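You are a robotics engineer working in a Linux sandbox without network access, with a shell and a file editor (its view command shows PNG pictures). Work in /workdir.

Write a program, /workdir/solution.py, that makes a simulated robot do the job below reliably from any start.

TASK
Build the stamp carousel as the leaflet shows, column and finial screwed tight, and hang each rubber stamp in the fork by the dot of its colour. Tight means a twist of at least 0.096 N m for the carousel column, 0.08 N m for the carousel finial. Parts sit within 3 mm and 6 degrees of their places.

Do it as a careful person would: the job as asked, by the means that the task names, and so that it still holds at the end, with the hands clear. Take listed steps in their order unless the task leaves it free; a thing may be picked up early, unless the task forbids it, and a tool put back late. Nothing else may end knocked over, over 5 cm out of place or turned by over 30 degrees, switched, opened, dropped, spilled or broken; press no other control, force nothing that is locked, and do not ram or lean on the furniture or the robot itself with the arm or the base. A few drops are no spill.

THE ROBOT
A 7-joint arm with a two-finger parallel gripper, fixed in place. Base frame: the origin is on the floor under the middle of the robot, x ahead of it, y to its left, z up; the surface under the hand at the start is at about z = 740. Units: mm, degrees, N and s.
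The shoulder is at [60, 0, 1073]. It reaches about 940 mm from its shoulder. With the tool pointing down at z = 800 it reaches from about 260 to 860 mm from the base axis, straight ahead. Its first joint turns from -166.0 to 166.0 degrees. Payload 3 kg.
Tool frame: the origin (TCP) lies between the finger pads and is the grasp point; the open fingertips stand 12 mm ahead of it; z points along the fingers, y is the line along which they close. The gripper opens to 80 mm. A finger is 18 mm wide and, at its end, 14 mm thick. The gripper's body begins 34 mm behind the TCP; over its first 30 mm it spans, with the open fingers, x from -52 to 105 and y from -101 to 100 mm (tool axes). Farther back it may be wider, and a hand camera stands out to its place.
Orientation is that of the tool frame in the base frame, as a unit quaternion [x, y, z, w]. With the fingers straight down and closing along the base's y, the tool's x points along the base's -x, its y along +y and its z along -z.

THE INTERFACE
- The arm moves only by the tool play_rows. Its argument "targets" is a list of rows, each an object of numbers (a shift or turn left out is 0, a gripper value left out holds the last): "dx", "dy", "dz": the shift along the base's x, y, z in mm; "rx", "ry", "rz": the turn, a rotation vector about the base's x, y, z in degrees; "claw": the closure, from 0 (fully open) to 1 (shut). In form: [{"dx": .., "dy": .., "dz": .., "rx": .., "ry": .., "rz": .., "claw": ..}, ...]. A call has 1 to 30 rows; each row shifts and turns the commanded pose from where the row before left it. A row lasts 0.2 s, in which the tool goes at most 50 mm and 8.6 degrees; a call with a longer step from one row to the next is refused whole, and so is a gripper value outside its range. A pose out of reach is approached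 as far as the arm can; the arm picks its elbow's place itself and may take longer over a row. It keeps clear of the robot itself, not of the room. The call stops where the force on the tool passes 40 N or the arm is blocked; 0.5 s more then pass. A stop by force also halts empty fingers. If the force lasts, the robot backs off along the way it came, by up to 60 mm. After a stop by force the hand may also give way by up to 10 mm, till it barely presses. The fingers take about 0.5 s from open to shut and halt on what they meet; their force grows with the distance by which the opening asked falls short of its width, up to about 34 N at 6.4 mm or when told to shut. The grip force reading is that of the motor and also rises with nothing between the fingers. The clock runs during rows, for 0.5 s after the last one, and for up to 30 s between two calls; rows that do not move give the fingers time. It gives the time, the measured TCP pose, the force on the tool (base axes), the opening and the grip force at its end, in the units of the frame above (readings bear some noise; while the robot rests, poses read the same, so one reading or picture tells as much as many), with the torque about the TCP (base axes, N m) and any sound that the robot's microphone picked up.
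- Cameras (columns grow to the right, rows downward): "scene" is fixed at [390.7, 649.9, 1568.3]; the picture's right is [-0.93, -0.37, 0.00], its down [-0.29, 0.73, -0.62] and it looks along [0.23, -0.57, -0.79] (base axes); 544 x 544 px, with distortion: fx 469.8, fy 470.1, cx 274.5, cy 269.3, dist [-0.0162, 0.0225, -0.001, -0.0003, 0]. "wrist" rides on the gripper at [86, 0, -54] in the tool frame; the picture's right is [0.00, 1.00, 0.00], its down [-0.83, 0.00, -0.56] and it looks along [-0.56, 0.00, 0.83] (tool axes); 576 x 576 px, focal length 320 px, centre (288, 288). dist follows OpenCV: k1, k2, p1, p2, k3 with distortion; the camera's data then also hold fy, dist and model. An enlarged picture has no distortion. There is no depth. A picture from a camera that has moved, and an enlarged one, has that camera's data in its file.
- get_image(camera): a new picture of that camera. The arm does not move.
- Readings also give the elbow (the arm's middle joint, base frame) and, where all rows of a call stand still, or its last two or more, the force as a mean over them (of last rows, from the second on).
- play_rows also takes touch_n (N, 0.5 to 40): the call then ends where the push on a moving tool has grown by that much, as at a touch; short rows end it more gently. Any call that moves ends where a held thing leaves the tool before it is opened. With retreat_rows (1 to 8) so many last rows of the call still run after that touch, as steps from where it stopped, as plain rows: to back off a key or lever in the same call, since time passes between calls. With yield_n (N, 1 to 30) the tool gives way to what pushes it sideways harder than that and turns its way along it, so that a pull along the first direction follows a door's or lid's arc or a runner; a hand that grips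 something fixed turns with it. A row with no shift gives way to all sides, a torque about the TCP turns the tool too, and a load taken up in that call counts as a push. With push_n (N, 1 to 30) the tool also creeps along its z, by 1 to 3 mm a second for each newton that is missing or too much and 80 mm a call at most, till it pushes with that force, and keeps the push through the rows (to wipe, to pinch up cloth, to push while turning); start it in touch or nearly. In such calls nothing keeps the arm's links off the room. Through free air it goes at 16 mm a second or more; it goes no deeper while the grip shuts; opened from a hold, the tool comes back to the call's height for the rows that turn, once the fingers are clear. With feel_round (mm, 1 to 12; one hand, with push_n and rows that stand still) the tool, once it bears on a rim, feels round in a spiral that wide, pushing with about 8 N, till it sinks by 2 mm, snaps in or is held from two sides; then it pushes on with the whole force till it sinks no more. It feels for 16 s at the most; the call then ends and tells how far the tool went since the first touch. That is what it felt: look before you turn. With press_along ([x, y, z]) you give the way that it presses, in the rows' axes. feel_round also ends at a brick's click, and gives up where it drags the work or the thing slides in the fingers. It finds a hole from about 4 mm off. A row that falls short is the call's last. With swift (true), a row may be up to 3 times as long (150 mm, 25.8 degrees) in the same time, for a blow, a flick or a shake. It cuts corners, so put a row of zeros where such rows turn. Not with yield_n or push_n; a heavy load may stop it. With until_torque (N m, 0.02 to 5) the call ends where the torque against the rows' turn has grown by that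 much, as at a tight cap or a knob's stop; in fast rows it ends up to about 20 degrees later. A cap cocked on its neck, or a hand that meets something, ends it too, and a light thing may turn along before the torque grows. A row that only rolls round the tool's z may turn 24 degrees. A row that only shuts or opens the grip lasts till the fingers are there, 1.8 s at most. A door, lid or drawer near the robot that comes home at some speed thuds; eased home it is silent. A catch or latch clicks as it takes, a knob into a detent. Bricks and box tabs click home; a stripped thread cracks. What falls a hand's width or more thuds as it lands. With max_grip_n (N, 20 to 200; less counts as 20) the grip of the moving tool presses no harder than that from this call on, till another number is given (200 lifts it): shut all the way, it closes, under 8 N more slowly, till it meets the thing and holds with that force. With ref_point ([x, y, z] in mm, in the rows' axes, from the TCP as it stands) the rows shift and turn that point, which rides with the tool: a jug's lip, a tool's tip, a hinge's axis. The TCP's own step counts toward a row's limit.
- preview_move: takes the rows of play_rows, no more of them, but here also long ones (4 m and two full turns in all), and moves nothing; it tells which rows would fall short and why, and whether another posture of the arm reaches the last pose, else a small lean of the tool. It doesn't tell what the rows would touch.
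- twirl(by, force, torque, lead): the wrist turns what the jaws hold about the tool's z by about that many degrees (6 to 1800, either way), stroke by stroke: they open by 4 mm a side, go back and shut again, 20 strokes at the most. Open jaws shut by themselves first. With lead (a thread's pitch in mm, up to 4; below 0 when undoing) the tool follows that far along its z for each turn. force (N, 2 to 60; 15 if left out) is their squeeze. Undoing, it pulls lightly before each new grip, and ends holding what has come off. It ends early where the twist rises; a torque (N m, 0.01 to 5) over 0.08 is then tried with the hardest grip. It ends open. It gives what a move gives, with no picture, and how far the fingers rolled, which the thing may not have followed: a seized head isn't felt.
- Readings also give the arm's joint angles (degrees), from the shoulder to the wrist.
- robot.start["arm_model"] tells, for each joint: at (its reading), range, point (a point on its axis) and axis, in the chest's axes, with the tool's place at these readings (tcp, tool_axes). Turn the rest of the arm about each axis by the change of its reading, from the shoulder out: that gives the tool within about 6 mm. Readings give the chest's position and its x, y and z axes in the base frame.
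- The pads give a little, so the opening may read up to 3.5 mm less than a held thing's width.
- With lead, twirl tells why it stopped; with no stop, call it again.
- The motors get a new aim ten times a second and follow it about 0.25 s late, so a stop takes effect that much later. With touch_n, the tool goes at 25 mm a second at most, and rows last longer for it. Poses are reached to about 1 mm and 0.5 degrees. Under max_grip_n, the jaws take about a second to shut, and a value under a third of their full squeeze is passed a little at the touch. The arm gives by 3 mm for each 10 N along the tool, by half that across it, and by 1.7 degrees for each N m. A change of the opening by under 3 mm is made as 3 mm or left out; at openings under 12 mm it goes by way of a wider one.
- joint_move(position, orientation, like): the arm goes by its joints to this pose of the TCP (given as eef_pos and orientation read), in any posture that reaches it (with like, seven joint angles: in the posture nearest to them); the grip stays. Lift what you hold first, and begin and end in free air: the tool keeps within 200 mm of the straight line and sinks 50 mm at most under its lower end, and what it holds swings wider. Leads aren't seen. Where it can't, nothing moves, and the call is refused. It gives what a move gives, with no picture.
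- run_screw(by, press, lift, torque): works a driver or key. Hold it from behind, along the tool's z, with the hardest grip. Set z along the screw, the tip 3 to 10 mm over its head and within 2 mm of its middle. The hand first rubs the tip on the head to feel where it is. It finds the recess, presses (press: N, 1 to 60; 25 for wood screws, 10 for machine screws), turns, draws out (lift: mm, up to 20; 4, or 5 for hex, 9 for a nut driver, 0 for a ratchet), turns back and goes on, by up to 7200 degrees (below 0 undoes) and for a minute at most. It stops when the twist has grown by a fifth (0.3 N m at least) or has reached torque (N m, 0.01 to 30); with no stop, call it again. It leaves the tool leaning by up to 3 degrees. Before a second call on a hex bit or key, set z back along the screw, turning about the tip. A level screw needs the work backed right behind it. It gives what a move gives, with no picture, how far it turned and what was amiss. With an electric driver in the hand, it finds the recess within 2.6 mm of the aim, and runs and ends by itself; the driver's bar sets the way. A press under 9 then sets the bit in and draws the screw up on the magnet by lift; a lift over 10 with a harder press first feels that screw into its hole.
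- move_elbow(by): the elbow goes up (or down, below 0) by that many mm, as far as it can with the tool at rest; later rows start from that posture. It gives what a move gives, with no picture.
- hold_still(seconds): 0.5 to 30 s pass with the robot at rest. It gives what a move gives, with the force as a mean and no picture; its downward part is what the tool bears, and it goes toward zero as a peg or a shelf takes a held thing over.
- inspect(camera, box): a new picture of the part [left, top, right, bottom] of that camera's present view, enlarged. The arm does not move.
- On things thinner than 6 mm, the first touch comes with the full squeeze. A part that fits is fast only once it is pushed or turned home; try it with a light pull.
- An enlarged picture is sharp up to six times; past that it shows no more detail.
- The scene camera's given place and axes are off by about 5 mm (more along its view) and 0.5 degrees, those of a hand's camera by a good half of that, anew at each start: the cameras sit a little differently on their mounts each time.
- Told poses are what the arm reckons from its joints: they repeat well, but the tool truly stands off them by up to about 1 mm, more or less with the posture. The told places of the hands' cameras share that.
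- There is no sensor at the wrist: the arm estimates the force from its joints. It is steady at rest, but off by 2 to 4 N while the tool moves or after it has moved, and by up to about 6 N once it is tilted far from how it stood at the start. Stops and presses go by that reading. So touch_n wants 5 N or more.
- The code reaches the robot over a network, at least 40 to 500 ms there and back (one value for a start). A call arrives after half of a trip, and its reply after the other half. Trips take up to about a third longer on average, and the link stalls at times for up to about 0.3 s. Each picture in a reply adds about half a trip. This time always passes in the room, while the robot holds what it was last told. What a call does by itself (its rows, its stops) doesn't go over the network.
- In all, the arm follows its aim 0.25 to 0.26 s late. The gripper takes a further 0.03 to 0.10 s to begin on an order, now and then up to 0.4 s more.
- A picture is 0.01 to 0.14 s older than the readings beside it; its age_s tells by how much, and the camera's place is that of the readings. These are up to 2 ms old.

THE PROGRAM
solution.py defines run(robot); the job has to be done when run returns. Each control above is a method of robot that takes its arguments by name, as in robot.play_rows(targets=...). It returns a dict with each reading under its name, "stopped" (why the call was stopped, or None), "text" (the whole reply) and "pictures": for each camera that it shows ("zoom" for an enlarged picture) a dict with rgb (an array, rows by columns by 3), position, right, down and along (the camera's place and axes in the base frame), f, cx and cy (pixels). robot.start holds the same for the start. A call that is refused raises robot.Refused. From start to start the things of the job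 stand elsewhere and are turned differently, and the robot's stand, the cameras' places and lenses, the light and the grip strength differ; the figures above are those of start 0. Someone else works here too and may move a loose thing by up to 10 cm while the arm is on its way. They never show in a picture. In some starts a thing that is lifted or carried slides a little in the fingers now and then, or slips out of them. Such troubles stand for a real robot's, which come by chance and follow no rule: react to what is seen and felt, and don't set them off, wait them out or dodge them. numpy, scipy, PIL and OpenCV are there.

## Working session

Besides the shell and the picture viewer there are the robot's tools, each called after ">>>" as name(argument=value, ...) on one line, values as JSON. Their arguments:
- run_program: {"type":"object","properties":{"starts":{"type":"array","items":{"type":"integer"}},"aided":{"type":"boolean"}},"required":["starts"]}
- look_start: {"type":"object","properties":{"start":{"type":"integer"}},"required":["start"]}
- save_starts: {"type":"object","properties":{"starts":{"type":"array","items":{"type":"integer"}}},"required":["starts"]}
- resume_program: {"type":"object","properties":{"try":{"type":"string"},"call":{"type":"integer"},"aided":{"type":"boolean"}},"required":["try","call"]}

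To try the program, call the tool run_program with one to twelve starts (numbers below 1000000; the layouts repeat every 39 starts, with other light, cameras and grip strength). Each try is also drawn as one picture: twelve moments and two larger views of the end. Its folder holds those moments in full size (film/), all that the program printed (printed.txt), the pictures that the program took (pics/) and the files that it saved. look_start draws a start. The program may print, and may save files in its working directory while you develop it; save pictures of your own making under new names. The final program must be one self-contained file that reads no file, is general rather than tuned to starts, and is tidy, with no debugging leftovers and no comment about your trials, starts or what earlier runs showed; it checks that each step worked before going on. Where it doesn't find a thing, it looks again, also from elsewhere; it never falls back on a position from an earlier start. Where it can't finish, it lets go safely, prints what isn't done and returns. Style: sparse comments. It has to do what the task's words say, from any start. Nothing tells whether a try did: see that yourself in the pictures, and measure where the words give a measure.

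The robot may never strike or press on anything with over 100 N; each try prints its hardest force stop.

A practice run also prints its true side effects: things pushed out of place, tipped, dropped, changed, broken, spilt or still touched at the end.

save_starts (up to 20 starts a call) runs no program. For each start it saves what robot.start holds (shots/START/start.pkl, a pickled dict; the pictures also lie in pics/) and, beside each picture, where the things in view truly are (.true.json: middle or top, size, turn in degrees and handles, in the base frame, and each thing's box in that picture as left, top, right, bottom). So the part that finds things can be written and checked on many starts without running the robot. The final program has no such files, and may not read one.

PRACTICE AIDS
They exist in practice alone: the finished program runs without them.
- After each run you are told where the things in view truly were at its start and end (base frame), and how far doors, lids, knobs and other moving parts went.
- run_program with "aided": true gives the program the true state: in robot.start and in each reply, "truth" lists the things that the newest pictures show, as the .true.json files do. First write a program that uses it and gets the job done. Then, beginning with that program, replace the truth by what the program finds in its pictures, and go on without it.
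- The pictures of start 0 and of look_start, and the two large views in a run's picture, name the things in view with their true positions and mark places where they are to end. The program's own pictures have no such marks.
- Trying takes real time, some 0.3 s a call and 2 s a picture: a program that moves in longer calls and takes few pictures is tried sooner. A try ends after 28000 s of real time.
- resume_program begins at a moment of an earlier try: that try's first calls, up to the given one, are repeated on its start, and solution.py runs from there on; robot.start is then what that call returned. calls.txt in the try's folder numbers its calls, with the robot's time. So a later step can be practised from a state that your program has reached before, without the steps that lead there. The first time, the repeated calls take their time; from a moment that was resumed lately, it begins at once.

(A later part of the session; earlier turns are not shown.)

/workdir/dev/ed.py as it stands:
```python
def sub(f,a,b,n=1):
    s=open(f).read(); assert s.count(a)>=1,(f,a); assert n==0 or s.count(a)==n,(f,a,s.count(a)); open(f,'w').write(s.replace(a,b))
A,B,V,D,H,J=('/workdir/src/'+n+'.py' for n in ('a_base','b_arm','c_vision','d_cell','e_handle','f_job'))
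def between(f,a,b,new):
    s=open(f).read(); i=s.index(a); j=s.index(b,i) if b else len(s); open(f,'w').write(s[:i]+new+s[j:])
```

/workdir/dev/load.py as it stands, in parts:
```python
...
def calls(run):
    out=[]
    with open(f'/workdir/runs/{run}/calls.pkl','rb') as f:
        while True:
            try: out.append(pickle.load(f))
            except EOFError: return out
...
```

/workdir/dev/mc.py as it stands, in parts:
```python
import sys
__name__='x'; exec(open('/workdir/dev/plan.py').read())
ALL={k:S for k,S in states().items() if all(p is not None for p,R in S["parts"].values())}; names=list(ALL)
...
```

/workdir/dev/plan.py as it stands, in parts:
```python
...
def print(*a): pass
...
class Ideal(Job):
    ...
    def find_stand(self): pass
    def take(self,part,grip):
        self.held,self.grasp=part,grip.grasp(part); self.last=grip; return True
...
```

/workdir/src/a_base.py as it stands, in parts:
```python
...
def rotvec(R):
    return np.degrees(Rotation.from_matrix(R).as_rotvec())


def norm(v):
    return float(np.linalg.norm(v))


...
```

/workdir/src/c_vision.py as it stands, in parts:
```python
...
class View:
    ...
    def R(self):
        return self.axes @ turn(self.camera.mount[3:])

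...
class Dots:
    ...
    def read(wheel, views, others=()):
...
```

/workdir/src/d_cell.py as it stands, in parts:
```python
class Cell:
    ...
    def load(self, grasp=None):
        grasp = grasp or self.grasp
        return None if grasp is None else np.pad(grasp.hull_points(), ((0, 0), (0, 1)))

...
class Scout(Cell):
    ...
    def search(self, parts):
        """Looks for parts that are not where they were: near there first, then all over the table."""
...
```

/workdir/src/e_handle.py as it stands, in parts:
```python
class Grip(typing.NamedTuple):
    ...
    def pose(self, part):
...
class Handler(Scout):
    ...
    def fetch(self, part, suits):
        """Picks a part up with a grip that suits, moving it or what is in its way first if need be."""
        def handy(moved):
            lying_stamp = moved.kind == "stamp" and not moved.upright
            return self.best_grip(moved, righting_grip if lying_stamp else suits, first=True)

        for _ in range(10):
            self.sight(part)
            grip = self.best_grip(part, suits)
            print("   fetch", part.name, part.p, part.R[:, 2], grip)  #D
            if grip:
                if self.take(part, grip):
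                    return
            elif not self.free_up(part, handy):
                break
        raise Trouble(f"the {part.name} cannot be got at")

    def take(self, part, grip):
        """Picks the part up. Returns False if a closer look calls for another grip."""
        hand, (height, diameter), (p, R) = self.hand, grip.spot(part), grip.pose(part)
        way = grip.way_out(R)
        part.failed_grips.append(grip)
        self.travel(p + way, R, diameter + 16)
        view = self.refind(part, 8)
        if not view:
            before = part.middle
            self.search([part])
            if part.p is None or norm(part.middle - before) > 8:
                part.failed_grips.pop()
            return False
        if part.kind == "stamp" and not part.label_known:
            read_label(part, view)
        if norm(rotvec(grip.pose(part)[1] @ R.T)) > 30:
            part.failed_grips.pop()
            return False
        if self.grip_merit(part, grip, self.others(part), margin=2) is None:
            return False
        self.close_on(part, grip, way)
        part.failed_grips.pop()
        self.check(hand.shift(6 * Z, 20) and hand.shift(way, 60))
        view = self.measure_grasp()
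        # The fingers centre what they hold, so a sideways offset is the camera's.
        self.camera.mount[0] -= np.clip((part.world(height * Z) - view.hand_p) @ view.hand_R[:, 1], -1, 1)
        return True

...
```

>>> run_program(starts=[3,42,81,48,49,56,58,59,65,66,67,76], aided=false)

```text
start 3: the program ran to its end; ended at 1992 s after 964 calls; force stops 0; side effects: none; picture: runs/036_start3/film.png
truly, at the start (base frame, mm): carousel wheel middle [727.0, 525.0, 755.0], turned -5.0 degrees; brass collar middle [759.0, 231.0, 744.0], turned 161.0 degrees; red rubber stamp middle [585.0, -101.0, 776.0], turned -108.0 degrees; orange rubber stamp middle [650.0, -80.0, 776.0], turned -70.0 degrees; yellow rubber stamp middle [544.0, 170.0, 776.0], turned -144.0 degrees; green rubber stamp middle [502.0, 66.0, 776.0], turned 58.0 degrees; blue rubber stamp middle [665.0, 85.0, 776.0], turned -114.0 degrees; purple rubber stamp middle [761.0, 80.0, 776.0], turned -119.0 degrees; pink rubber stamp middle [441.0, -50.0, 776.0], turned 6.0 degrees; brown rubber stamp middle [669.0, -213.0, 776.0], turned -29.0 degrees; black rubber stamp middle [727.0, -158.0, 776.0], turned -101.0 degrees; white rubber stamp middle [575.0, 58.0, 776.0], turned 108.0 degrees; carousel column middle [484.0, 300.0, 757.0], turned -178.0 degrees; carousel finial middle [545.0, 490.0, 755.0], turned -18.0 degrees
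truly, at the end (base frame, mm): carousel wheel middle [583.0, 263.0, 883.0], turned 65.0 degrees; brass collar middle [583.0, 263.0, 903.0], turned -133.0 degrees; red rubber stamp middle [659.0, 229.0, 861.0], turned 66.0 degrees; orange rubber stamp middle [662.0, 279.0, 861.0], turned 101.0 degrees; yellow rubber stamp middle [639.0, 324.0, 861.0], turned 137.0 degrees; green rubber stamp middle [593.0, 346.0, 861.0], turned 174.0 degrees; blue rubber stamp middle [543.0, 334.0, 861.0], turned -151.0 degrees; purple rubber stamp middle [509.0, 298.0, 861.0], turned -115.0 degrees; pink rubber stamp middle [503.0, 247.0, 861.0], turned -79.0 degrees; brown rubber stamp middle [528.0, 203.0, 861.0], turned -43.0 degrees; black rubber stamp middle [574.0, 182.0, 861.0], turned -7.0 degrees; white rubber stamp middle [624.0, 192.0, 861.0], turned 30.0 degrees; carousel column middle [583.0, 262.0, 843.0], turned -25.0 degrees; carousel finial middle [583.0, 262.0, 923.0], turned 40.0 degrees
[37] MODE [ 104.9  698.5 1541.4] 1
[964] The carousel is built and all stamps hang.
[964] cpu 59 calls 964

start 42: the program ran to its end; ended at 2366 s after 1198 calls; force stops 0; side effects: none; picture: runs/036_start42/film.png
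truly, at the start (base frame, mm): carousel wheel middle [727.0, 525.0, 755.0], turned -5.0 degrees; brass collar middle [759.0, 231.0, 744.0], turned 161.0 degrees; red rubber stamp middle [585.0, -101.0, 776.0], turned -108.0 degrees; orange rubber stamp middle [650.0, -80.0, 776.0], turned -70.0 degrees; yellow rubber stamp middle [544.0, 170.0, 776.0], turned -144.0 degrees; green rubber stamp middle [501.0, 66.0, 776.0], turned 58.0 degrees; blue rubber stamp middle [665.0, 85.0, 776.0], turned -114.0 degrees; purple rubber stamp middle [761.0, 80.0, 776.0], turned -119.0 degrees; pink rubber stamp middle [441.0, -50.0, 776.0], turned 6.0 degrees; brown rubber stamp middle [669.0, -213.0, 776.0], turned -29.0 degrees; black rubber stamp middle [727.0, -158.0, 776.0], turned -101.0 degrees; white rubber stamp middle [575.0, 58.0, 776.0], turned 108.0 degrees; carousel column middle [484.0, 301.0, 757.0], turned -178.0 degrees; carousel finial middle [545.0, 490.0, 755.0], turned -18.0 degrees
truly, at the end (base frame, mm): carousel wheel middle [583.0, 265.0, 883.0], turned 65.0 degrees; brass collar middle [583.0, 265.0, 903.0], turned -160.0 degrees; red rubber stamp middle [659.0, 231.0, 861.0], turned 66.0 degrees; orange rubber stamp middle [664.0, 282.0, 861.0], turned 102.0 degrees; yellow rubber stamp middle [639.0, 326.0, 861.0], turned 138.0 degrees; green rubber stamp middle [593.0, 348.0, 861.0], turned 173.0 degrees; blue rubber stamp middle [543.0, 336.0, 861.0], turned -151.0 degrees; purple rubber stamp middle [509.0, 299.0, 861.0], turned -115.0 degrees; pink rubber stamp middle [503.0, 249.0, 861.0], turned -79.0 degrees; brown rubber stamp middle [527.0, 205.0, 861.0], turned -43.0 degrees; black rubber stamp middle [574.0, 184.0, 861.0], turned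 -6.0 degrees; white rubber stamp middle [624.0, 193.0, 861.0], turned 30.0 degrees; carousel column middle [583.0, 264.0, 843.0], turned -19.0 degrees; carousel finial middle [583.0, 264.0, 923.0], turned -127.0 degrees; carousel foot middle [583.0, 264.0, 761.0], turned -87.0 degrees
[39] MODE [ 197.7 -213.2 1623.2] 2
[202] SOUND heard thud
[202] Trying again: the blue stamp slipped out of the fingers
[241] Trying again: the blue stamp slipped out of the fingers
[523] SOUND heard thud
[523] Trying again: the black stamp slipped out of the fingers
[1016] Trying again: the purple stamp slipped out of the fingers
[1198] The carousel is built and all stamps hang.
[1198] cpu 77 calls 1198

start 81: the program ran to its end; ended at 1696 s after 941 calls; force stops 0; side effects: none; picture: runs/036_start81/film.png
truly, at the start (base frame, mm): carousel wheel middle [727.0, 525.0, 755.0], turned -5.0 degrees; brass collar middle [759.0, 231.0, 744.0], turned 161.0 degrees; red rubber stamp middle [585.0, -101.0, 776.0], turned -108.0 degrees; orange rubber stamp middle [650.0, -80.0, 776.0], turned -70.0 degrees; yellow rubber stamp middle [544.0, 170.0, 776.0], turned -144.0 degrees; green rubber stamp middle [502.0, 66.0, 776.0], turned 58.0 degrees; blue rubber stamp middle [665.0, 85.0, 776.0], turned -114.0 degrees; purple rubber stamp middle [761.0, 80.0, 776.0], turned -119.0 degrees; pink rubber stamp middle [441.0, -50.0, 776.0], turned 6.0 degrees; brown rubber stamp middle [669.0, -213.0, 776.0], turned -29.0 degrees; black rubber stamp middle [727.0, -158.0, 776.0], turned -101.0 degrees; white rubber stamp middle [575.0, 58.0, 776.0], turned 108.0 degrees; carousel column middle [484.0, 300.0, 757.0], turned -178.0 degrees; carousel finial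 middle [545.0, 490.0, 755.0], turned -18.0 degrees; carousel foot middle [660.0, 200.0, 761.0], turned -90.0 degrees
truly, at the end (base frame, mm): carousel wheel middle [660.0, 201.0, 883.0], turned 57.0 degrees; brass collar middle [660.0, 201.0, 903.0], turned -82.0 degrees; red rubber stamp middle [730.0, 156.0, 861.0], turned 58.0 degrees; orange rubber stamp middle [743.0, 206.0, 861.0], turned 94.0 degrees; yellow rubber stamp middle [724.0, 254.0, 861.0], turned 129.0 degrees; green rubber stamp middle [682.0, 280.0, 861.0], turned 164.0 degrees; blue rubber stamp middle [631.0, 277.0, 861.0], turned -159.0 degrees; purple rubber stamp middle [592.0, 246.0, 861.0], turned -123.0 degrees; pink rubber stamp middle [579.0, 197.0, 861.0], turned -87.0 degrees; brown rubber stamp middle [596.0, 150.0, 861.0], turned -51.0 degrees; black rubber stamp middle [639.0, 123.0, 861.0], turned -14.0 degrees; white rubber stamp middle [690.0, 125.0, 861.0], turned 22.0 degrees; carousel column middle [660.0, 201.0, 843.0], turned -24.0 degrees; carousel finial middle [660.0, 201.0, 923.0], turned -67.0 degrees; carousel foot middle [660.0, 200.0, 761.0], turned -90.0 degrees
[36] MODE [ 176.5  658.1 1579.5] 0
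[256] Trying again: the wheel slipped out of the fingers
[941] The carousel is built and all stamps hang.
[941] cpu 55 calls 941

start 48: the program ran to its end; ended at 1807 s after 934 calls; force stops 0; side effects: none; picture: runs/036_start48/film.png
truly, at the start (base frame, mm): carousel wheel middle [826.0, 175.0, 755.0], turned 44.0 degrees; brass collar middle [636.0, 162.0, 744.0], turned 148.0 degrees; red rubber stamp middle [534.0, -462.0, 776.0], turned -138.0 degrees; orange rubber stamp middle [732.0, -269.0, 776.0], turned 83.0 degrees; yellow rubber stamp middle [411.0, -355.0, 776.0], turned 41.0 degrees; green rubber stamp middle [582.0, -343.0, 776.0], turned -144.0 degrees; blue rubber stamp middle [718.0, -326.0, 776.0], turned -87.0 degrees; purple rubber stamp middle [783.0, -327.0, 776.0], turned 136.0 degrees; pink rubber stamp middle [462.0, -411.0, 776.0], turned 17.0 degrees; brown rubber stamp middle [593.0, -491.0, 776.0], turned -65.0 degrees; black rubber stamp middle [701.0, -504.0, 776.0], turned 175.0 degrees; white rubber stamp middle [519.0, -314.0, 776.0], turned -21.0 degrees; carousel column middle [506.0, -62.0, 757.0], turned 172.0 degrees; carousel finial middle [445.0, -3.0, 755.0], turned -6.0 degrees; carousel foot middle [610.0, -200.0, 761.0], turned -90.0 degrees
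truly, at the end (base frame, mm): carousel wheel middle [612.0, -195.0, 883.0], turned 19.0 degrees; brass collar middle [611.0, -195.0, 903.0], turned 41.0 degrees; red rubber stamp middle [639.0, -274.0, 861.0], turned 20.0 degrees; orange rubber stamp middle [680.0, -243.0, 861.0], turned 55.0 degrees; yellow rubber stamp middle [695.0, -194.0, 861.0], turned 91.0 degrees; green rubber stamp middle [677.0, -147.0, 861.0], turned 127.0 degrees; blue rubber stamp middle [637.0, -117.0, 861.0], turned 162.0 degrees; purple rubber stamp middle [586.0, -117.0, 861.0], turned -162.0 degrees; pink rubber stamp middle [545.0, -148.0, 861.0], turned -125.0 degrees; brown rubber stamp middle [530.0, -197.0, 861.0], turned -90.0 degrees; black rubber stamp middle [547.0, -244.0, 861.0], turned -52.0 degrees; white rubber stamp middle [588.0, -274.0, 861.0], turned -17.0 degrees; carousel column middle [611.0, -196.0, 843.0], turned -37.0 degrees; carousel finial middle [611.0, -196.0, 923.0], turned -26.0 degrees; carousel foot middle [611.0, -196.0, 761.0], turned -92.0 degrees
[383] Trying again: the pose is out of reach
[934] The carousel is built and all stamps hang.
[934] cpu 57 calls 934

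start 49: the program ran to its end; ended at 1759 s after 886 calls; force stops 0; side effects: none; picture: runs/036_start49/film.png
truly, at the start (base frame, mm): carousel wheel middle [682.0, 552.0, 755.0], turned 176.0 degrees; brass collar middle [409.0, 325.0, 744.0], turned -59.0 degrees; red rubber stamp middle [657.0, -36.0, 776.0], turned 171.0 degrees; orange rubber stamp middle [634.0, -104.0, 776.0], turned -8.0 degrees; yellow rubber stamp middle [410.0, 87.0, 776.0], turned -108.0 degrees; green rubber stamp middle [553.0, 48.0, 776.0], turned 7.0 degrees; blue rubber stamp middle [725.0, 142.0, 776.0], turned 152.0 degrees; purple rubber stamp middle [626.0, 97.0, 776.0], turned -36.0 degrees; pink rubber stamp middle [375.0, -100.0, 776.0], turned -161.0 degrees; brown rubber stamp middle [466.0, -96.0, 776.0], turned -59.0 degrees; black rubber stamp middle [543.0, -184.0, 776.0], turned 99.0 degrees; white rubber stamp middle [494.0, 43.0, 776.0], turned -49.0 degrees; carousel column middle [494.0, 382.0, 757.0], turned -88.0 degrees; carousel finial middle [415.0, 506.0, 755.0], turned -9.0 degrees; carousel foot middle [610.0, 200.0, 761.0], turned -90.0 degrees
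truly, at the end (base frame, mm): carousel wheel middle [610.0, 200.0, 883.0], turned -158.0 degrees; brass collar middle [610.0, 200.0, 903.0], turned -180.0 degrees; red rubber stamp middle [579.0, 276.0, 861.0], turned -158.0 degrees; orange rubber stamp middle [541.0, 244.0, 861.0], turned -123.0 degrees; yellow rubber stamp middle [529.0, 195.0, 861.0], turned -88.0 degrees; green rubber stamp middle [548.0, 148.0, 861.0], turned -50.0 degrees; blue rubber stamp middle [591.0, 121.0, 861.0], turned -15.0 degrees; purple rubber stamp middle [641.0, 125.0, 861.0], turned 21.0 degrees; pink rubber stamp middle [680.0, 157.0, 861.0], turned 58.0 degrees; brown rubber stamp middle [693.0, 207.0, 861.0], turned 94.0 degrees; black rubber stamp middle [674.0, 253.0, 861.0], turned 130.0 degrees; white rubber stamp middle [630.0, 279.0, 861.0], turned 166.0 degrees; carousel column middle [610.0, 200.0, 843.0], turned -1.0 degrees; carousel finial middle [610.0, 200.0, 923.0], turned -76.0 degrees; carousel foot middle [610.0, 200.0, 761.0], turned -90.0 degrees
[886] The carousel is built and all stamps hang.
[886] cpu 51 calls 886

start 56: the program ran to its end; ended at 1562 s after 906 calls; force stops 0; side effects: none; picture: runs/036_start56/film.png
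truly, at the start (base frame, mm): carousel wheel middle [495.0, 569.0, 755.0], turned -44.0 degrees; brass collar middle [457.0, 347.0, 744.0], turned 174.0 degrees; red rubber stamp middle [753.0, 94.0, 776.0], turned 31.0 degrees; orange rubber stamp middle [722.0, 140.0, 776.0], turned -76.0 degrees; yellow rubber stamp middle [570.0, 81.0, 776.0], turned -175.0 degrees; green rubber stamp middle [636.0, 212.0, 776.0], turned -49.0 degrees; blue rubber stamp middle [814.0, 222.0, 776.0], turned 5.0 degrees; purple rubber stamp middle [882.0, 186.0, 776.0], turned 84.0 degrees; pink rubber stamp middle [658.0, -20.0, 776.0], turned -14.0 degrees; brown rubber stamp middle [846.0, -32.0, 776.0], turned 52.0 degrees; black rubber stamp middle [921.0, -13.0, 776.0], turned -52.0 degrees; white rubber stamp middle [844.0, 35.0, 776.0], turned -140.0 degrees; carousel column middle [428.0, 332.0, 757.0], turned 147.0 degrees; carousel finial middle [252.0, 506.0, 755.0], turned -19.0 degrees
truly, at the end (base frame, mm): carousel wheel middle [644.0, 361.0, 883.0], turned -147.0 degrees; brass collar middle [644.0, 361.0, 903.0], turned -79.0 degrees; red rubber stamp middle [600.0, 429.0, 861.0], turned -147.0 degrees; orange rubber stamp middle [568.0, 391.0, 861.0], turned -112.0 degrees; yellow rubber stamp middle [565.0, 340.0, 861.0], turned -77.0 degrees; green rubber stamp middle [592.0, 297.0, 861.0], turned -39.0 degrees; blue rubber stamp middle [640.0, 280.0, 861.0], turned -3.0 degrees; purple rubber stamp middle [688.0, 292.0, 861.0], turned 33.0 degrees; pink rubber stamp middle [720.0, 332.0, 861.0], turned 69.0 degrees; brown rubber stamp middle [723.0, 382.0, 861.0], turned 105.0 degrees; black rubber stamp middle [696.0, 425.0, 861.0], turned 142.0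 degrees; white rubber stamp middle [648.0, 442.0, 861.0], turned 177.0 degrees; carousel column middle [643.0, 361.0, 843.0], turned -33.0 degrees; carousel finial middle [643.0, 361.0, 923.0], turned -84.0 degrees
[906] The carousel is built and all stamps hang.
[906] cpu 53 calls 906

start 58: the program ran to its end; ended at 2077 s after 1130 calls; force stops 0; side effects: none; picture: runs/036_start58/film.png
truly, at the start (base frame, mm): carousel wheel middle [275.0, 820.0, 755.0], turned -110.0 degrees; brass collar middle [450.0, 595.0, 744.0], turned 56.0 degrees; red rubber stamp middle [798.0, 325.0, 776.0], turned -82.0 degrees; orange rubber stamp middle [736.0, 376.0, 776.0], turned 99.0 degrees; yellow rubber stamp middle [440.0, 402.0, 776.0], turned 8.0 degrees; green rubber stamp middle [614.0, 326.0, 776.0], turned -5.0 degrees; blue rubber stamp middle [509.0, 361.0, 776.0], turned -42.0 degrees; purple rubber stamp middle [645.0, 472.0, 776.0], turned 122.0 degrees; pink rubber stamp middle [517.0, 181.0, 776.0], turned -83.0 degrees; brown rubber stamp middle [668.0, 371.0, 776.0], turned 134.0 degrees; black rubber stamp middle [695.0, 304.0, 776.0], turned -5.0 degrees; white rubber stamp middle [638.0, 263.0, 776.0], turned -156.0 degrees; carousel column middle [213.0, 533.0, 757.0], turned 148.0 degrees; carousel finial middle [209.0, 645.0, 755.0], turned 157.0 degrees; carousel foot middle [502.0, 502.0, 761.0], turned -45.0 degrees
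truly, at the end (base frame, mm): carousel wheel middle [501.0, 501.0, 883.0], turned -130.0 degrees; brass collar middle [501.0, 501.0, 903.0], turned -64.0 degrees; red rubber stamp middle [438.0, 553.0, 861.0], turned -129.0 degrees; orange rubber stamp middle [420.0, 507.0, 861.0], turned -94.0 degrees; yellow rubber stamp middle [433.0, 458.0, 861.0], turned -59.0 degrees; green rubber stamp middle [471.0, 424.0, 861.0], turned -21.0 degrees; blue rubber stamp middle [522.0, 422.0, 861.0], turned 13.0 degrees; purple rubber stamp middle [565.0, 449.0, 861.0], turned 51.0 degrees; pink rubber stamp middle [582.0, 496.0, 861.0], turned 87.0 degrees; brown rubber stamp middle [570.0, 546.0, 861.0], turned 123.0 degrees; black rubber stamp middle [532.0, 578.0, 861.0], turned 159.0 degrees; white rubber stamp middle [481.0, 580.0, 861.0], turned -166.0 degrees; carousel column middle [501.0, 501.0, 843.0], turned -10.0 degrees; carousel finial middle [501.0, 501.0, 923.0], turned 134.0 degrees; carousel foot middle [501.0, 501.0, 761.0], turned -45.0 degrees
[247] Trying again: the purple stamp slipped out of the fingers
[835] SOUND heard thud
[835] Trying again: the blue stamp slipped out of the fingers
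[1130] The carousel is built and all stamps hang.
[1130] cpu 73 calls 1130

start 59: the program ran to its end; ended at 1637 s after 925 calls; force stops 0; side effects: none; picture: runs/036_start59/film.png
truly, at the start (base frame, mm): carousel wheel middle [680.0, 631.0, 755.0], turned -124.0 degrees; brass collar middle [472.0, 262.0, 744.0], turned 83.0 degrees; red rubber stamp middle [540.0, 1.0, 776.0], turned -99.0 degrees; orange rubber stamp middle [653.0, -73.0, 776.0], turned -116.0 degrees; yellow rubber stamp middle [404.0, 92.0, 776.0], turned -70.0 degrees; green rubber stamp middle [672.0, 95.0, 776.0], turned 47.0 degrees; blue rubber stamp middle [494.0, 49.0, 776.0], turned -96.0 degrees; purple rubber stamp middle [717.0, -29.0, 776.0], turned 23.0 degrees; pink rubber stamp middle [622.0, -6.0, 776.0], turned -166.0 degrees; brown rubber stamp middle [531.0, -213.0, 776.0], turned -50.0 degrees; black rubber stamp middle [719.0, -171.0, 776.0], turned -61.0 degrees; white rubber stamp middle [387.0, 16.0, 776.0], turned -113.0 degrees; carousel column middle [552.0, 314.0, 815.0], turned -129.0 degrees; carousel finial middle [431.0, 590.0, 755.0], turned 51.0 degrees; carousel foot middle [610.0, 200.0, 761.0], turned -90.0 degrees
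truly, at the end (base frame, mm): carousel wheel middle [610.0, 200.0, 883.0], turned 58.0 degrees; brass collar middle [610.0, 200.0, 903.0], turned 45.0 degrees; red rubber stamp middle [679.0, 157.0, 861.0], turned 58.0 degrees; orange rubber stamp middle [693.0, 207.0, 861.0], turned 95.0 degrees; yellow rubber stamp middle [673.0, 254.0, 861.0], turned 130.0 degrees; green rubber stamp middle [630.0, 280.0, 861.0], turned 166.0 degrees; blue rubber stamp middle [579.0, 276.0, 861.0], turned -158.0 degrees; purple rubber stamp middle [541.0, 243.0, 861.0], turned -122.0 degrees; pink rubber stamp middle [528.0, 194.0, 861.0], turned -86.0 degrees; brown rubber stamp middle [548.0, 147.0, 861.0], turned -50.0 degrees; black rubber stamp middle [591.0, 121.0, 861.0], turned -13.0 degrees; white rubber stamp middle [642.0, 124.0, 861.0], turned 23.0 degrees; carousel column middle [610.0, 200.0, 843.0], turned -115.0 degrees; carousel finial middle [610.0, 200.0, 923.0], turned 28.0 degrees; carousel foot middle [610.0, 200.0, 761.0], turned -90.0 degrees
[628] Trying again: the purple stamp slipped out of the fingers
[925] The carousel is built and all stamps hang.
[925] cpu 61 calls 925

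start 65: the program ran to its end; ended at 1776 s after 998 calls; force stops 0; side effects: none; picture: runs/036_start65/film.png
truly, at the start (base frame, mm): carousel wheel middle [749.0, 541.0, 755.0], turned 84.0 degrees; brass collar middle [582.0, 363.0, 744.0], turned 74.0 degrees; red rubber stamp middle [687.0, -79.0, 776.0], turned 179.0 degrees; orange rubber stamp middle [913.0, 20.0, 776.0], turned 177.0 degrees; yellow rubber stamp middle [600.0, 71.0, 776.0], turned 146.0 degrees; green rubber stamp middle [706.0, 50.0, 776.0], turned 83.0 degrees; blue rubber stamp middle [773.0, 5.0, 776.0], turned -139.0 degrees; purple rubber stamp middle [748.0, -52.0, 776.0], turned 31.0 degrees; pink rubber stamp middle [544.0, -88.0, 776.0], turned -113.0 degrees; brown rubber stamp middle [618.0, -174.0, 776.0], turned -14.0 degrees; black rubber stamp middle [745.0, -137.0, 776.0], turned -94.0 degrees; white rubber stamp middle [608.0, -71.0, 776.0], turned -92.0 degrees; carousel column middle [445.0, 314.0, 757.0], turned -48.0 degrees; carousel finial middle [502.0, 469.0, 755.0], turned -58.0 degrees
truly, at the end (base frame, mm): carousel wheel middle [710.0, 199.0, 883.0], turned -161.0 degrees; brass collar middle [709.0, 199.0, 903.0], turned -35.0 degrees; red rubber stamp middle [684.0, 276.0, 861.0], turned -161.0 degrees; orange rubber stamp middle [643.0, 247.0, 861.0], turned -127.0 degrees; yellow rubber stamp middle [629.0, 199.0, 861.0], turned -91.0 degrees; green rubber stamp middle [644.0, 150.0, 861.0], turned -54.0 degrees; blue rubber stamp middle [686.0, 121.0, 861.0], turned -17.0 degrees; purple rubber stamp middle [736.0, 122.0, 861.0], turned 19.0 degrees; pink rubber stamp middle [776.0, 153.0, 861.0], turned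 54.0 degrees; brown rubber stamp middle [792.0, 201.0, 861.0], turned 90.0 degrees; black rubber stamp middle [776.0, 248.0, 861.0], turned 127.0 degrees; white rubber stamp middle [734.0, 277.0, 861.0], turned 163.0 degrees; carousel column middle [709.0, 200.0, 843.0], turned -47.0 degrees; carousel finial middle [709.0, 200.0, 923.0], turned -13.0 degrees
[640] SOUND heard thud
[640] Trying again: the pink stamp slipped out of the fingers
[998] The carousel is built and all stamps hang.
[998] cpu 59 calls 998

start 66: the program ran to its end; ended at 1490 s after 868 calls; force stops 0; side effects: none; picture: runs/036_start66/film.png
truly, at the start (base frame, mm): carousel wheel middle [749.0, 555.0, 755.0], turned 95.0 degrees; brass collar middle [548.0, 544.0, 744.0], turned 105.0 degrees; red rubber stamp middle [597.0, -186.0, 776.0], turned -97.0 degrees; orange rubber stamp middle [759.0, -119.0, 776.0], turned -88.0 degrees; yellow rubber stamp middle [530.0, -73.0, 776.0], turned -99.0 degrees; green rubber stamp middle [705.0, 18.0, 776.0], turned -80.0 degrees; blue rubber stamp middle [549.0, 19.0, 776.0], turned 51.0 degrees; purple rubber stamp middle [832.0, 47.0, 776.0], turned 158.0 degrees; pink rubber stamp middle [607.0, -127.0, 776.0], turned -161.0 degrees; brown rubber stamp middle [536.0, -199.0, 776.0], turned -171.0 degrees; black rubber stamp middle [674.0, -137.0, 776.0], turned -58.0 degrees; white rubber stamp middle [468.0, -153.0, 776.0], turned -129.0 degrees; carousel column middle [420.0, 182.0, 757.0], turned -16.0 degrees; carousel finial middle [492.0, 253.0, 755.0], turned -54.0 degrees
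truly, at the end (base frame, mm): carousel wheel middle [660.0, 150.0, 883.0], turned -164.0 degrees; brass collar middle [660.0, 150.0, 903.0], turned 115.0 degrees; red rubber stamp middle [637.0, 229.0, 861.0], turned -164.0 degrees; orange rubber stamp middle [596.0, 201.0, 861.0], turned -129.0 degrees; yellow rubber stamp middle [578.0, 154.0, 861.0], turned -94.0 degrees; green rubber stamp middle [593.0, 105.0, 861.0], turned -56.0 degrees; blue rubber stamp middle [633.0, 74.0, 861.0], turned -19.0 degrees; purple rubber stamp middle [682.0, 72.0, 861.0], turned 16.0 degrees; pink rubber stamp middle [724.0, 101.0, 861.0], turned 52.0 degrees; brown rubber stamp middle [742.0, 148.0, 861.0], turned 89.0 degrees; black rubber stamp middle [728.0, 196.0, 861.0], turned 125.0 degrees; white rubber stamp middle [688.0, 227.0, 861.0], turned 160.0 degrees; carousel column middle [659.0, 150.0, 843.0], turned 1.0 degrees; carousel finial middle [659.0, 150.0, 923.0], turned 22.0 degrees
[868] The carousel is built and all stamps hang.
[868] cpu 52 calls 868

start 67: the program ran to its end; ended at 2033 s after 1049 calls; force stops 0; side effects: none; picture: runs/036_start67/film.png
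truly, at the start (base frame, mm): carousel wheel middle [409.0, 702.0, 755.0], turned -6.0 degrees; brass collar middle [232.0, 466.0, 744.0], turned -146.0 degrees; red rubber stamp middle [688.0, 98.0, 776.0], turned 25.0 degrees; orange rubber stamp middle [797.0, 190.0, 776.0], turned -29.0 degrees; yellow rubber stamp middle [618.0, 139.0, 776.0], turned 16.0 degrees; green rubber stamp middle [599.0, 215.0, 776.0], turned -156.0 degrees; blue rubber stamp middle [764.0, 246.0, 776.0], turned 43.0 degrees; purple rubber stamp middle [915.0, 245.0, 776.0], turned 37.0 degrees; pink rubber stamp middle [819.0, 116.0, 776.0], turned -10.0 degrees; brown rubber stamp middle [779.0, -5.0, 776.0], turned -21.0 degrees; black rubber stamp middle [934.0, 184.0, 776.0], turned 168.0 degrees; white rubber stamp middle [590.0, 43.0, 776.0], turned 149.0 degrees; carousel column middle [429.0, 386.0, 757.0], turned -43.0 degrees; carousel finial middle [318.0, 253.0, 755.0], turned 81.0 degrees; carousel foot middle [643.0, 361.0, 761.0], turned -45.0 degrees
truly, at the end (base frame, mm): carousel wheel middle [613.0, 414.0, 883.0], turned -142.0 degrees; brass collar middle [613.0, 414.0, 903.0], turned 75.0 degrees; red rubber stamp middle [562.0, 478.0, 861.0], turned -141.0 degrees; orange rubber stamp middle [534.0, 436.0, 861.0], turned -107.0 degrees; yellow rubber stamp middle [537.0, 386.0, 861.0], turned -72.0 degrees; green rubber stamp middle [568.0, 346.0, 861.0], turned -33.0 degrees; blue rubber stamp middle [616.0, 332.0, 861.0], turned 3.0 degrees; purple rubber stamp middle [664.0, 350.0, 861.0], turned 38.0 degrees; pink rubber stamp middle [692.0, 393.0, 861.0], turned 75.0 degrees; brown rubber stamp middle [690.0, 443.0, 861.0], turned 111.0 degrees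; black rubber stamp middle [659.0, 483.0, 861.0], turned 147.0 degrees; white rubber stamp middle [610.0, 495.0, 861.0], turned -177.0 degrees; carousel column middle [612.0, 414.0, 843.0], turned -38.0 degrees; carousel finial middle [612.0, 414.0, 923.0], turned 70.0 degrees; carousel foot middle [612.0, 414.0, 761.0], turned -48.0 degrees
[727] SOUND heard thud
[727] Trying again: the blue stamp slipped out of the fingers
[1049] The carousel is built and all stamps hang.
[1049] cpu 68 calls 1049

start 76: the program ran to its end; ended at 1901 s after 948 calls; force stops 0; side effects: none; picture: runs/036_start76/film.png
truly, at the start (base frame, mm): carousel wheel middle [207.0, 836.0, 755.0], turned -48.0 degrees; brass collar middle [211.0, 545.0, 744.0], turned -122.0 degrees; red rubber stamp middle [560.0, 411.0, 776.0], turned -135.0 degrees; orange rubber stamp middle [585.0, 612.0, 776.0], turned -72.0 degrees; yellow rubber stamp middle [308.0, 498.0, 776.0], turned -142.0 degrees; green rubber stamp middle [500.0, 571.0, 776.0], turned 66.0 degrees; blue rubber stamp middle [404.0, 447.0, 776.0], turned 142.0 degrees; purple rubber stamp middle [558.0, 485.0, 776.0], turned -27.0 degrees; pink rubber stamp middle [394.0, 272.0, 776.0], turned 102.0 degrees; brown rubber stamp middle [635.0, 317.0, 776.0], turned -31.0 degrees; black rubber stamp middle [628.0, 463.0, 776.0], turned -72.0 degrees; white rubber stamp middle [413.0, 337.0, 776.0], turned -67.0 degrees; carousel column middle [105.0, 651.0, 757.0], turned -176.0 degrees; carousel finial middle [32.0, 684.0, 755.0], turned 40.0 degrees; carousel foot middle [360.0, 644.0, 761.0], turned -45.0 degrees
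truly, at the end (base frame, mm): carousel wheel middle [360.0, 644.0, 883.0], turned 103.0 degrees; brass collar middle [360.0, 644.0, 903.0], turned -111.0 degrees; red rubber stamp middle [440.0, 663.0, 861.0], turned 105.0 degrees; orange rubber stamp middle [414.0, 707.0, 861.0], turned 139.0 degrees; yellow rubber stamp middle [367.0, 727.0, 861.0], turned 176.0 degrees; green rubber stamp middle [318.0, 715.0, 861.0], turned -149.0 degrees; blue rubber stamp middle [285.0, 676.0, 861.0], turned -113.0 degrees; purple rubber stamp middle [281.0, 626.0, 861.0], turned -77.0 degrees; pink rubber stamp middle [307.0, 583.0, 861.0], turned -41.0 degrees; brown rubber stamp middle [354.0, 562.0, 861.0], turned -5.0 degrees; black rubber stamp middle [402.0, 575.0, 861.0], turned 32.0 degrees; white rubber stamp middle [436.0, 612.0, 861.0], turned 69.0 degrees; carousel column middle [360.0, 643.0, 843.0], turned -11.0 degrees; carousel finial middle [360.0, 643.0, 923.0], turned 76.0 degrees; carousel foot middle [360.0, 643.0, 761.0], turned -45.0 degrees
[364] SOUND heard thud
[364] Trying again: the white stamp slipped out of the fingers
[555] Trying again: the orange fork is turned away
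[948] The carousel is built and all stamps hang.
[948] cpu 62 calls 948
```

```bash
cd /workdir; ls runs/036_start67; echo; grep -n "make room\|stand borne\|dragged\|relay\|Trying\|== " runs/036_start67/log.txt | cut -c1-150 | head -50; echo; awk -F'[][]' '$2>=345 && $2<=440' runs/036_start48/log.txt | cut -c1-170; echo;  awk -F'[][]' '$2>=520 && $2<=600' runs/036_start76/log.txt | cut -c1-170
```

```text
calls.pkl
calls.txt
film
film.png
log.txt
pics
printed.txt
solution.py

18:[40]    == column at 72.2
34:[119]    == wheel at 362.6
45:[170]    == collar at 459.5
57:[221]    == finial at 544.8
75:[298]    == white stamp at 853.2
90:[337]    == red stamp at 914.2
107:[384]    == orange stamp at 986.1
122:[423]    == yellow stamp at 1045.6
139:[471]    == black stamp at 1121.3
141:[474]    relay black stamp Grip(spin=105, lean=-42, slant=0)
164:[548]    == brown stamp at 1251.3
179:[586]    == pink stamp at 1308.3
194:[624]    == purple stamp at 1367.5
196:[627]    relay purple stamp Grip(spin=-90, lean=-42, slant=0)
219:[701]    == blue stamp at 1497.8
229:[727] Trying again: the blue stamp slipped out of the fingers
233:[749]    relay blue stamp None
234:[749]    make room blue stamp ['foot']
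236:[768]    stand borne [-29.99  51.95   0.  ] 0.3 [  1.2   0.8 -16.4] 23.8 None
239:[784]    relay blue stamp Grip(spin=0, lean=15, slant=0)
249:[822]    relay blue stamp Grip(spin=0, lean=-45, slant=0)
272:[905]    == green stamp at 1831.4
287:[943]    == black stamp at 1884.3
291:[948]    == brown stamp at 1894.8
295:[951]    == pink stamp at 1898.8
299:[954]    == purple stamp at 1902.5
303:[957]    == blue stamp at 1906.3
307:[960]    == green stamp at 1910.2
311:[963]    == yellow stamp at 1914.3
315:[966]    == orange stamp at 1918.3
319:[969]    == red stamp at 1922.4
328:[992]    == white stamp at 1950.2
337:[1017]    == black stamp at 1982.5
341:[1021]    == brown stamp at 1994.1
345:[1024]    == pink stamp at 1998.2
349:[1027]    == purple stamp at 2001.9
353:[1030]    == blue stamp at 2005.7
357:[1033]    == green stamp at 2009.7
361:[1036]    == yellow stamp at 2013.8
365:[1039]    == orange stamp at 2017.8
369:[1042]    == red stamp at 2021.9
373:[1045]    == white stamp at 2025.9

[347]    twirl [ 611.3 -195.6  925.1] 3.2 None 851.0
[348]    twirl [ 611.  -195.2  922. ] 0.8 None 957.0
[349]    twirl [ 610.9 -195.5  921.3] -22.7 the twist at the wrist rose to the torque asked for 317.0
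[353]    press [ 610.6 -196.3  921. ] -84.8 stopped in row 18: the torque grew by the amount asked; the 
[355]    proof [ 610.5 -196.3  921. ] -82.9 the twist at the wrist rose to the torque asked for 2.0
[367]    look finial 0.9 [ 611.42 -195.36  908.32] [0.05 0.17 0.12] [ 0. -0.  1.]
[367]    == black stamp at 950.0
[370]    fetch black stamp [ 701.96 -504.05  740.59] [-0. -0.  1.] Grip(spin=-150, lean=-12, slant=0)
[374]    refind black stamp 0.94 0.84 [ 701.68 -503.99  740.59] [-0.27  0.05 -0.  ]
[374]    label black stamp 0.19 [ 0.17 -0.3   0.94]
[378]    refind black stamp 0.96 0.82 [ 701.71 -504.21  740.59] [ 0.03 -0.21 -0.  ]
[383]    grasp black stamp 0 0.96 [-0.    0.88  0.04] [-1.1   0.43 -0.52]
[383] Trying again: the pose is out of reach
[383]    park black stamp [ 491.75 -576.19  740.59] [-0.  0.  1.]
[388]    grasp black stamp 0 0.93 [-0.27  0.32 -0.28] [0.03 0.02 0.05]
[403]    look wheel 0.97 [ 611.44 -194.83  868.83] [0.06 0.69 0.32] [-0.  0.  1.]
[406]    fetch black stamp [ 491.75 -576.19  740.59] [-0.  0.  1.] Grip(spin=0, lean=0, slant=0)
[410]    refind black stamp 0.95 0.69 [ 491.51 -575.89  740.59] [-0.24  0.29 -0.  ]
[410]    label black stamp 0.84 [0.01 0.44 0.9 ]
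[414]    refind black stamp 0.97 0.72 [ 491.59 -575.77  740.59] [ 0.08  0.12 -0.  ]
[419]    grasp black stamp 0 0.94 [-0.37  0.57  0.24] [-0.55 -0.2   0.6 ]
[419]    via [ 316.52 -345.11  900.8 ]
[424]    grasp black stamp 0 0.94 [-0.5   0.14 -0.16] [-0.08 -0.84 -0.37]
[424]    wheel 0.89 [ 0.12 -0.09 -0.34] [0.02 0.16 0.21] [0. 0. 1.]
[427]    grasp black stamp 0 0.93 [ 0.11 -0.15 -0.05] [ 0.03  0.   -0.08]
[427]    wheel 0.82 [ 0.45 -0.14 -0.17] [ 0.06  0.16 -0.01] [0. 0. 1.]
[432]    grasp black stamp 0 0.86 [ 0.22 -0.02  0.23] [0.06 0.01 0.11]

[524]    grasp red stamp 0 0.94 [-0.9   0.78 -0.51] [-0.28 -0.46  0.64]
[533]    wheel 0.95 [ 0.1  -0.43  0.79] [-0.05  0.03 -0.39] [-0.  0.  1.]
[533]    hung red stamp 0.93 0.19 [-0.08  1.4 ] [-1.37 -0.06  0.24]
[533]    hung red stamp 0.94 0.19 [-0.08  1.42] [-1.36 -0.06  0.4 ]
[533]    == orange stamp at 1246.5
[537]    fetch orange stamp [587.12 612.7  739.3 ] [0. 0. 1.] Grip(spin=-150, lean=-12, slant=0)
[541]    refind orange stamp 0.96 0.83 [586.53 611.32 739.3 ] [-0.59 -1.38  0.  ]
[541]    label orange stamp 0.31 [ 0.18 -0.3   0.94]
[545]    refind orange stamp 0.97 0.6 [586.54 611.68 739.3 ] [ 0.01  0.36 -0.  ]
[550]    grasp orange stamp 0 0.96 [-0.16 -0.37  0.04] [0.77 0.22 0.03]
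[550]    via [355.58 312.33 903.16]
[555]    grasp orange stamp 0 0.32 [ 1.24  0.02 -0.25] [ 0.15  0.19 -0.33]
[555]    grasp orange stamp 4 0.95 [0.46 0.56 4.57] [-1.27  1.06  2.66]
[555]    wheel 0.83 [-0.23 -0.72 -0.1 ] [ 0.03  0.02 -0.06] [-0. -0.  1.]
[555] Trying again: the orange fork is turned away
[555]    park orange stamp [151.9 430.4 739.3] [0. 0. 1.]
[560]    grasp orange stamp 0 0.96 [-1.67 -0.53  3.27] [ 0.3  -0.99 -2.21]
[575]    look wheel 0.98 [361.64 643.3  867.95] [-0.1   0.13  0.08] [-0. -0.  1.]
[578]    fetch orange stamp [151.9 430.4 739.3] [0. 0. 1.] Grip(spin=0, lean=0, slant=0)
[582]    refind orange stamp 0.96 0.62 [151.71 429.59 739.3 ] [-0.19 -0.8   0.  ]
[582]    label orange stamp 1.08 [0.   0.44 0.9 ]
[586]    refind orange stamp 0.96 0.35 [151.5  429.42 739.3 ] [-0.2  -0.17  0.  ]
[591]    grasp orange stamp 0 0.86 [ 0.75 -0.3  -0.19] [0.72 0.34 0.08]
[596]    grasp orange stamp 0 0.84 [-0.43 -1.09 -0.34] [ 0.19 -0.44 -0.11]
[596]    wheel 0.93 [-0.18  0.54 -0.51] [-0.2  -0.02 -0.04] [-0.  0.  1.]
[599]    grasp orange stamp 0 0.94 [-0.3  -0.    0.06] [-0.1  -0.21 -0.61]
[599]    wheel 0.91 [ 0.18  0.36 -0.01] [ 0.22 -0.04  0.07] [-0. -0.  1.]
```

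```bash
cd /workdir && export OMP_NUM_THREADS=1 && cat > /tmp/e.py <<'E'
exec(open('dev/ed.py').read())
sub(H,'                if self.take(part, grip):\n                    return\n','                if self.take(part, grip, suits):\n                    return\n')
sub(H,'    def take(self, part, grip):','    def take(self, part, grip, suits=any_grip):')
sub(H,'        if norm(rotvec(grip.pose(part)[1] @ R.T)) > 30:\n','        if norm(rotvec(grip.pose(part)[1] @ R.T)) > 30 or not suits(grip, part, quick=True):\n')
sub('/workdir/dev/plan.py','def take(self,part,grip):','def take(self,part,grip,suits=None):')
E
python3 /tmp/e.py; ls runs/036_start67/film | head -30; find runs/036_start67 -name "*true*" | head -3; cat > dev/audit.py <<'E'
"""Notable things in the logs of a batch."""
import sys
exec(open('/workdir/dev/load.py').read())
for d in sorted(glob.glob(f'/workdir/runs/{sys.argv[1]}_*')):
    run=d.split('/')[-1]; L=open(d+'/log.txt').read().splitlines(); C=calls(run)
    F=max(norm(r['wrist_force']) for n,k,r in C if isinstance(r,dict) and 'wrist_force' in r)
    proof=[l.split()[-1] for l in L if ' proof ' in l]
    last={}
    for l in L:
        m=re.search(r'hung (\w+) stamp ([\d.]+) [\d.]+ \[\s*(\S+)\s+(\S+)\s*\]',l)
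        if m and float(m[2])>.55: last[m[1]]=(float(m[3]),float(m[4]))
    v=np.array(list(last.values())) if last else np.zeros((1,2))
    odd=sorted({(r['stopped'] or '')[:60] for n,k,r in C if isinstance(r,dict) and r.get('stopped') and not re.search('as much as was asked|torque|twist|left the tool',r['stopped'])})
    print(run,'F %.0f'%F,'proof',proof,'out %.1f..%.1f turn %.1f'%(v[:,0].min(),v[:,0].max(),v[:,1].max()),'propped',sum('propped' in l for l in L),'astray',sum('astray' in l for l in L),'realign',sum('realigned' in l for l in L),odd)
E
python3 dev/audit.py 035; python3 dev/audit.py 036
```

```text
00_0s.png
01_51s.png
02_92s.png
03_135s.png
04_313s.png
05_435s.png
06_703s.png
07_1004s.png
08_1303s.png
09_1526s.png
10_1782s.png
11_2033s.png
035_start33 F 12 proof ['18.0', '1.0'] out -0.1..2.0 turn 2.2 propped 0 astray 0 realign 0 []
035_start34 F 9 proof ['2.0', '2.0'] out -0.2..1.2 turn 1.9 propped 0 astray 0 realign 0 []
035_start35 F 12 proof ['32.0', '1.0'] out -0.2..1.4 turn 2.6 propped 0 astray 0 realign 0 []
035_start36 F 16 proof ['2.0', '2.0'] out -0.2..2.1 turn 1.8 propped 0 astray 1 realign 0 []
035_start39 F 19 proof ['13.0', '2.0'] out -0.2..1.9 turn 3.4 propped 0 astray 0 realign 1 []
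035_start40 F 12 proof ['32.0', '1.0'] out -0.3..1.6 turn 1.9 propped 0 astray 0 realign 0 []
035_start41 F 14 proof ['2.0', '1.0'] out 0.3..1.5 turn 1.9 propped 0 astray 0 realign 0 []
035_start42 F 13 proof ['0.0'] out 0.0..0.0 turn 0.0 propped 0 astray 0 realign 0 []
035_start43 F 12 proof ['0.0', '1.0'] out -0.3..2.1 turn 1.6 propped 0 astray 0 realign 0 []
035_start44 F 12 proof ['1.0', '2.0'] out -0.1..1.6 turn 2.1 propped 0 astray 0 realign 0 []
035_start45 F 12 proof ['1.0', '2.0'] out -0.2..1.9 turn 3.1 propped 0 astray 0 realign 0 []
035_start46 F 13 proof ['2.0', '2.0'] out -0.2..2.4 turn 1.6 propped 0 astray 0 realign 0 []
036_start3 F 12 proof ['2.0', '2.0'] out -0.1..2.1 turn 1.7 propped 0 astray 0 realign 0 []
036_start42 F 18 proof ['0.0', '1.0'] out -0.2..2.3 turn 1.8 propped 0 astray 0 realign 0 []
036_start48 F 14 proof ['2.0', '2.0'] out -0.2..2.3 turn 1.9 propped 0 astray 0 realign 0 []
036_start49 F 13 proof ['2.0', '18.0'] out -0.2..1.5 turn 2.0 propped 0 astray 0 realign 0 []
036_start56 F 12 proof ['1.0', '0.0'] out -0.3..1.7 turn 2.1 propped 0 astray 0 realign 0 []
036_start58 F 12 proof ['2.0', '2.0'] out -0.3..2.0 turn 1.8 propped 0 astray 0 realign 0 []
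036_start59 F 12 proof ['2.0', '2.0'] out -0.1..2.3 turn 1.6 propped 0 astray 0 realign 0 []
036_start65 F 10 proof ['2.0', '0.0'] out -0.3..2.0 turn 2.2 propped 0 astray 0 realign 0 []
036_start66 F 13 proof ['1.0', '2.0'] out -0.1..2.1 turn 2.5 propped 0 astray 0 realign 0 []
036_start67 F 17 proof ['30.0', '1.0'] out -0.3..1.5 turn 2.4 propped 0 astray 0 realign 0 []
036_start76 F 13 proof ['2.0', '0.0'] out -0.2..2.1 turn 1.9 propped 0 astray 0 realign 0 []
036_start81 F 11 proof ['2.0', '2.0'] out -0.2..2.3 turn 1.8 propped 0 astray 0 realign 0 []
```

```bash
cd /workdir && cat dev/mk.sh && ls dev/old | tail -5 && diff -r src dev/old/src_036
```

```text
#!/bin/bash
# mk.sh [exp file]: dev build with recorder;  mk.sh final: clean build
cd /workdir
if [ "$1" = final ]; then cat src/*.py | grep -v '#D$' > solution.py; else cat src/*.py ${1:+dev/$1} dev/rec.py > solution.py; fi
python3 -m py_compile solution.py && rm -rf __pycache__
src_019
src_022
src_034
src_035
src_036
diff -r src/e_handle.py dev/old/src_036/e_handle.py
148c148
<                 if self.take(part, grip, suits):
---
>                 if self.take(part, grip):
154c154
<     def take(self, part, grip, suits=any_grip):
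---
>     def take(self, part, grip):
169c169
<         if norm(rotvec(grip.pose(part)[1] @ R.T)) > 30 or not suits(grip, part, quick=True):
---
>         if norm(rotvec(grip.pose(part)[1] @ R.T)) > 30:
```

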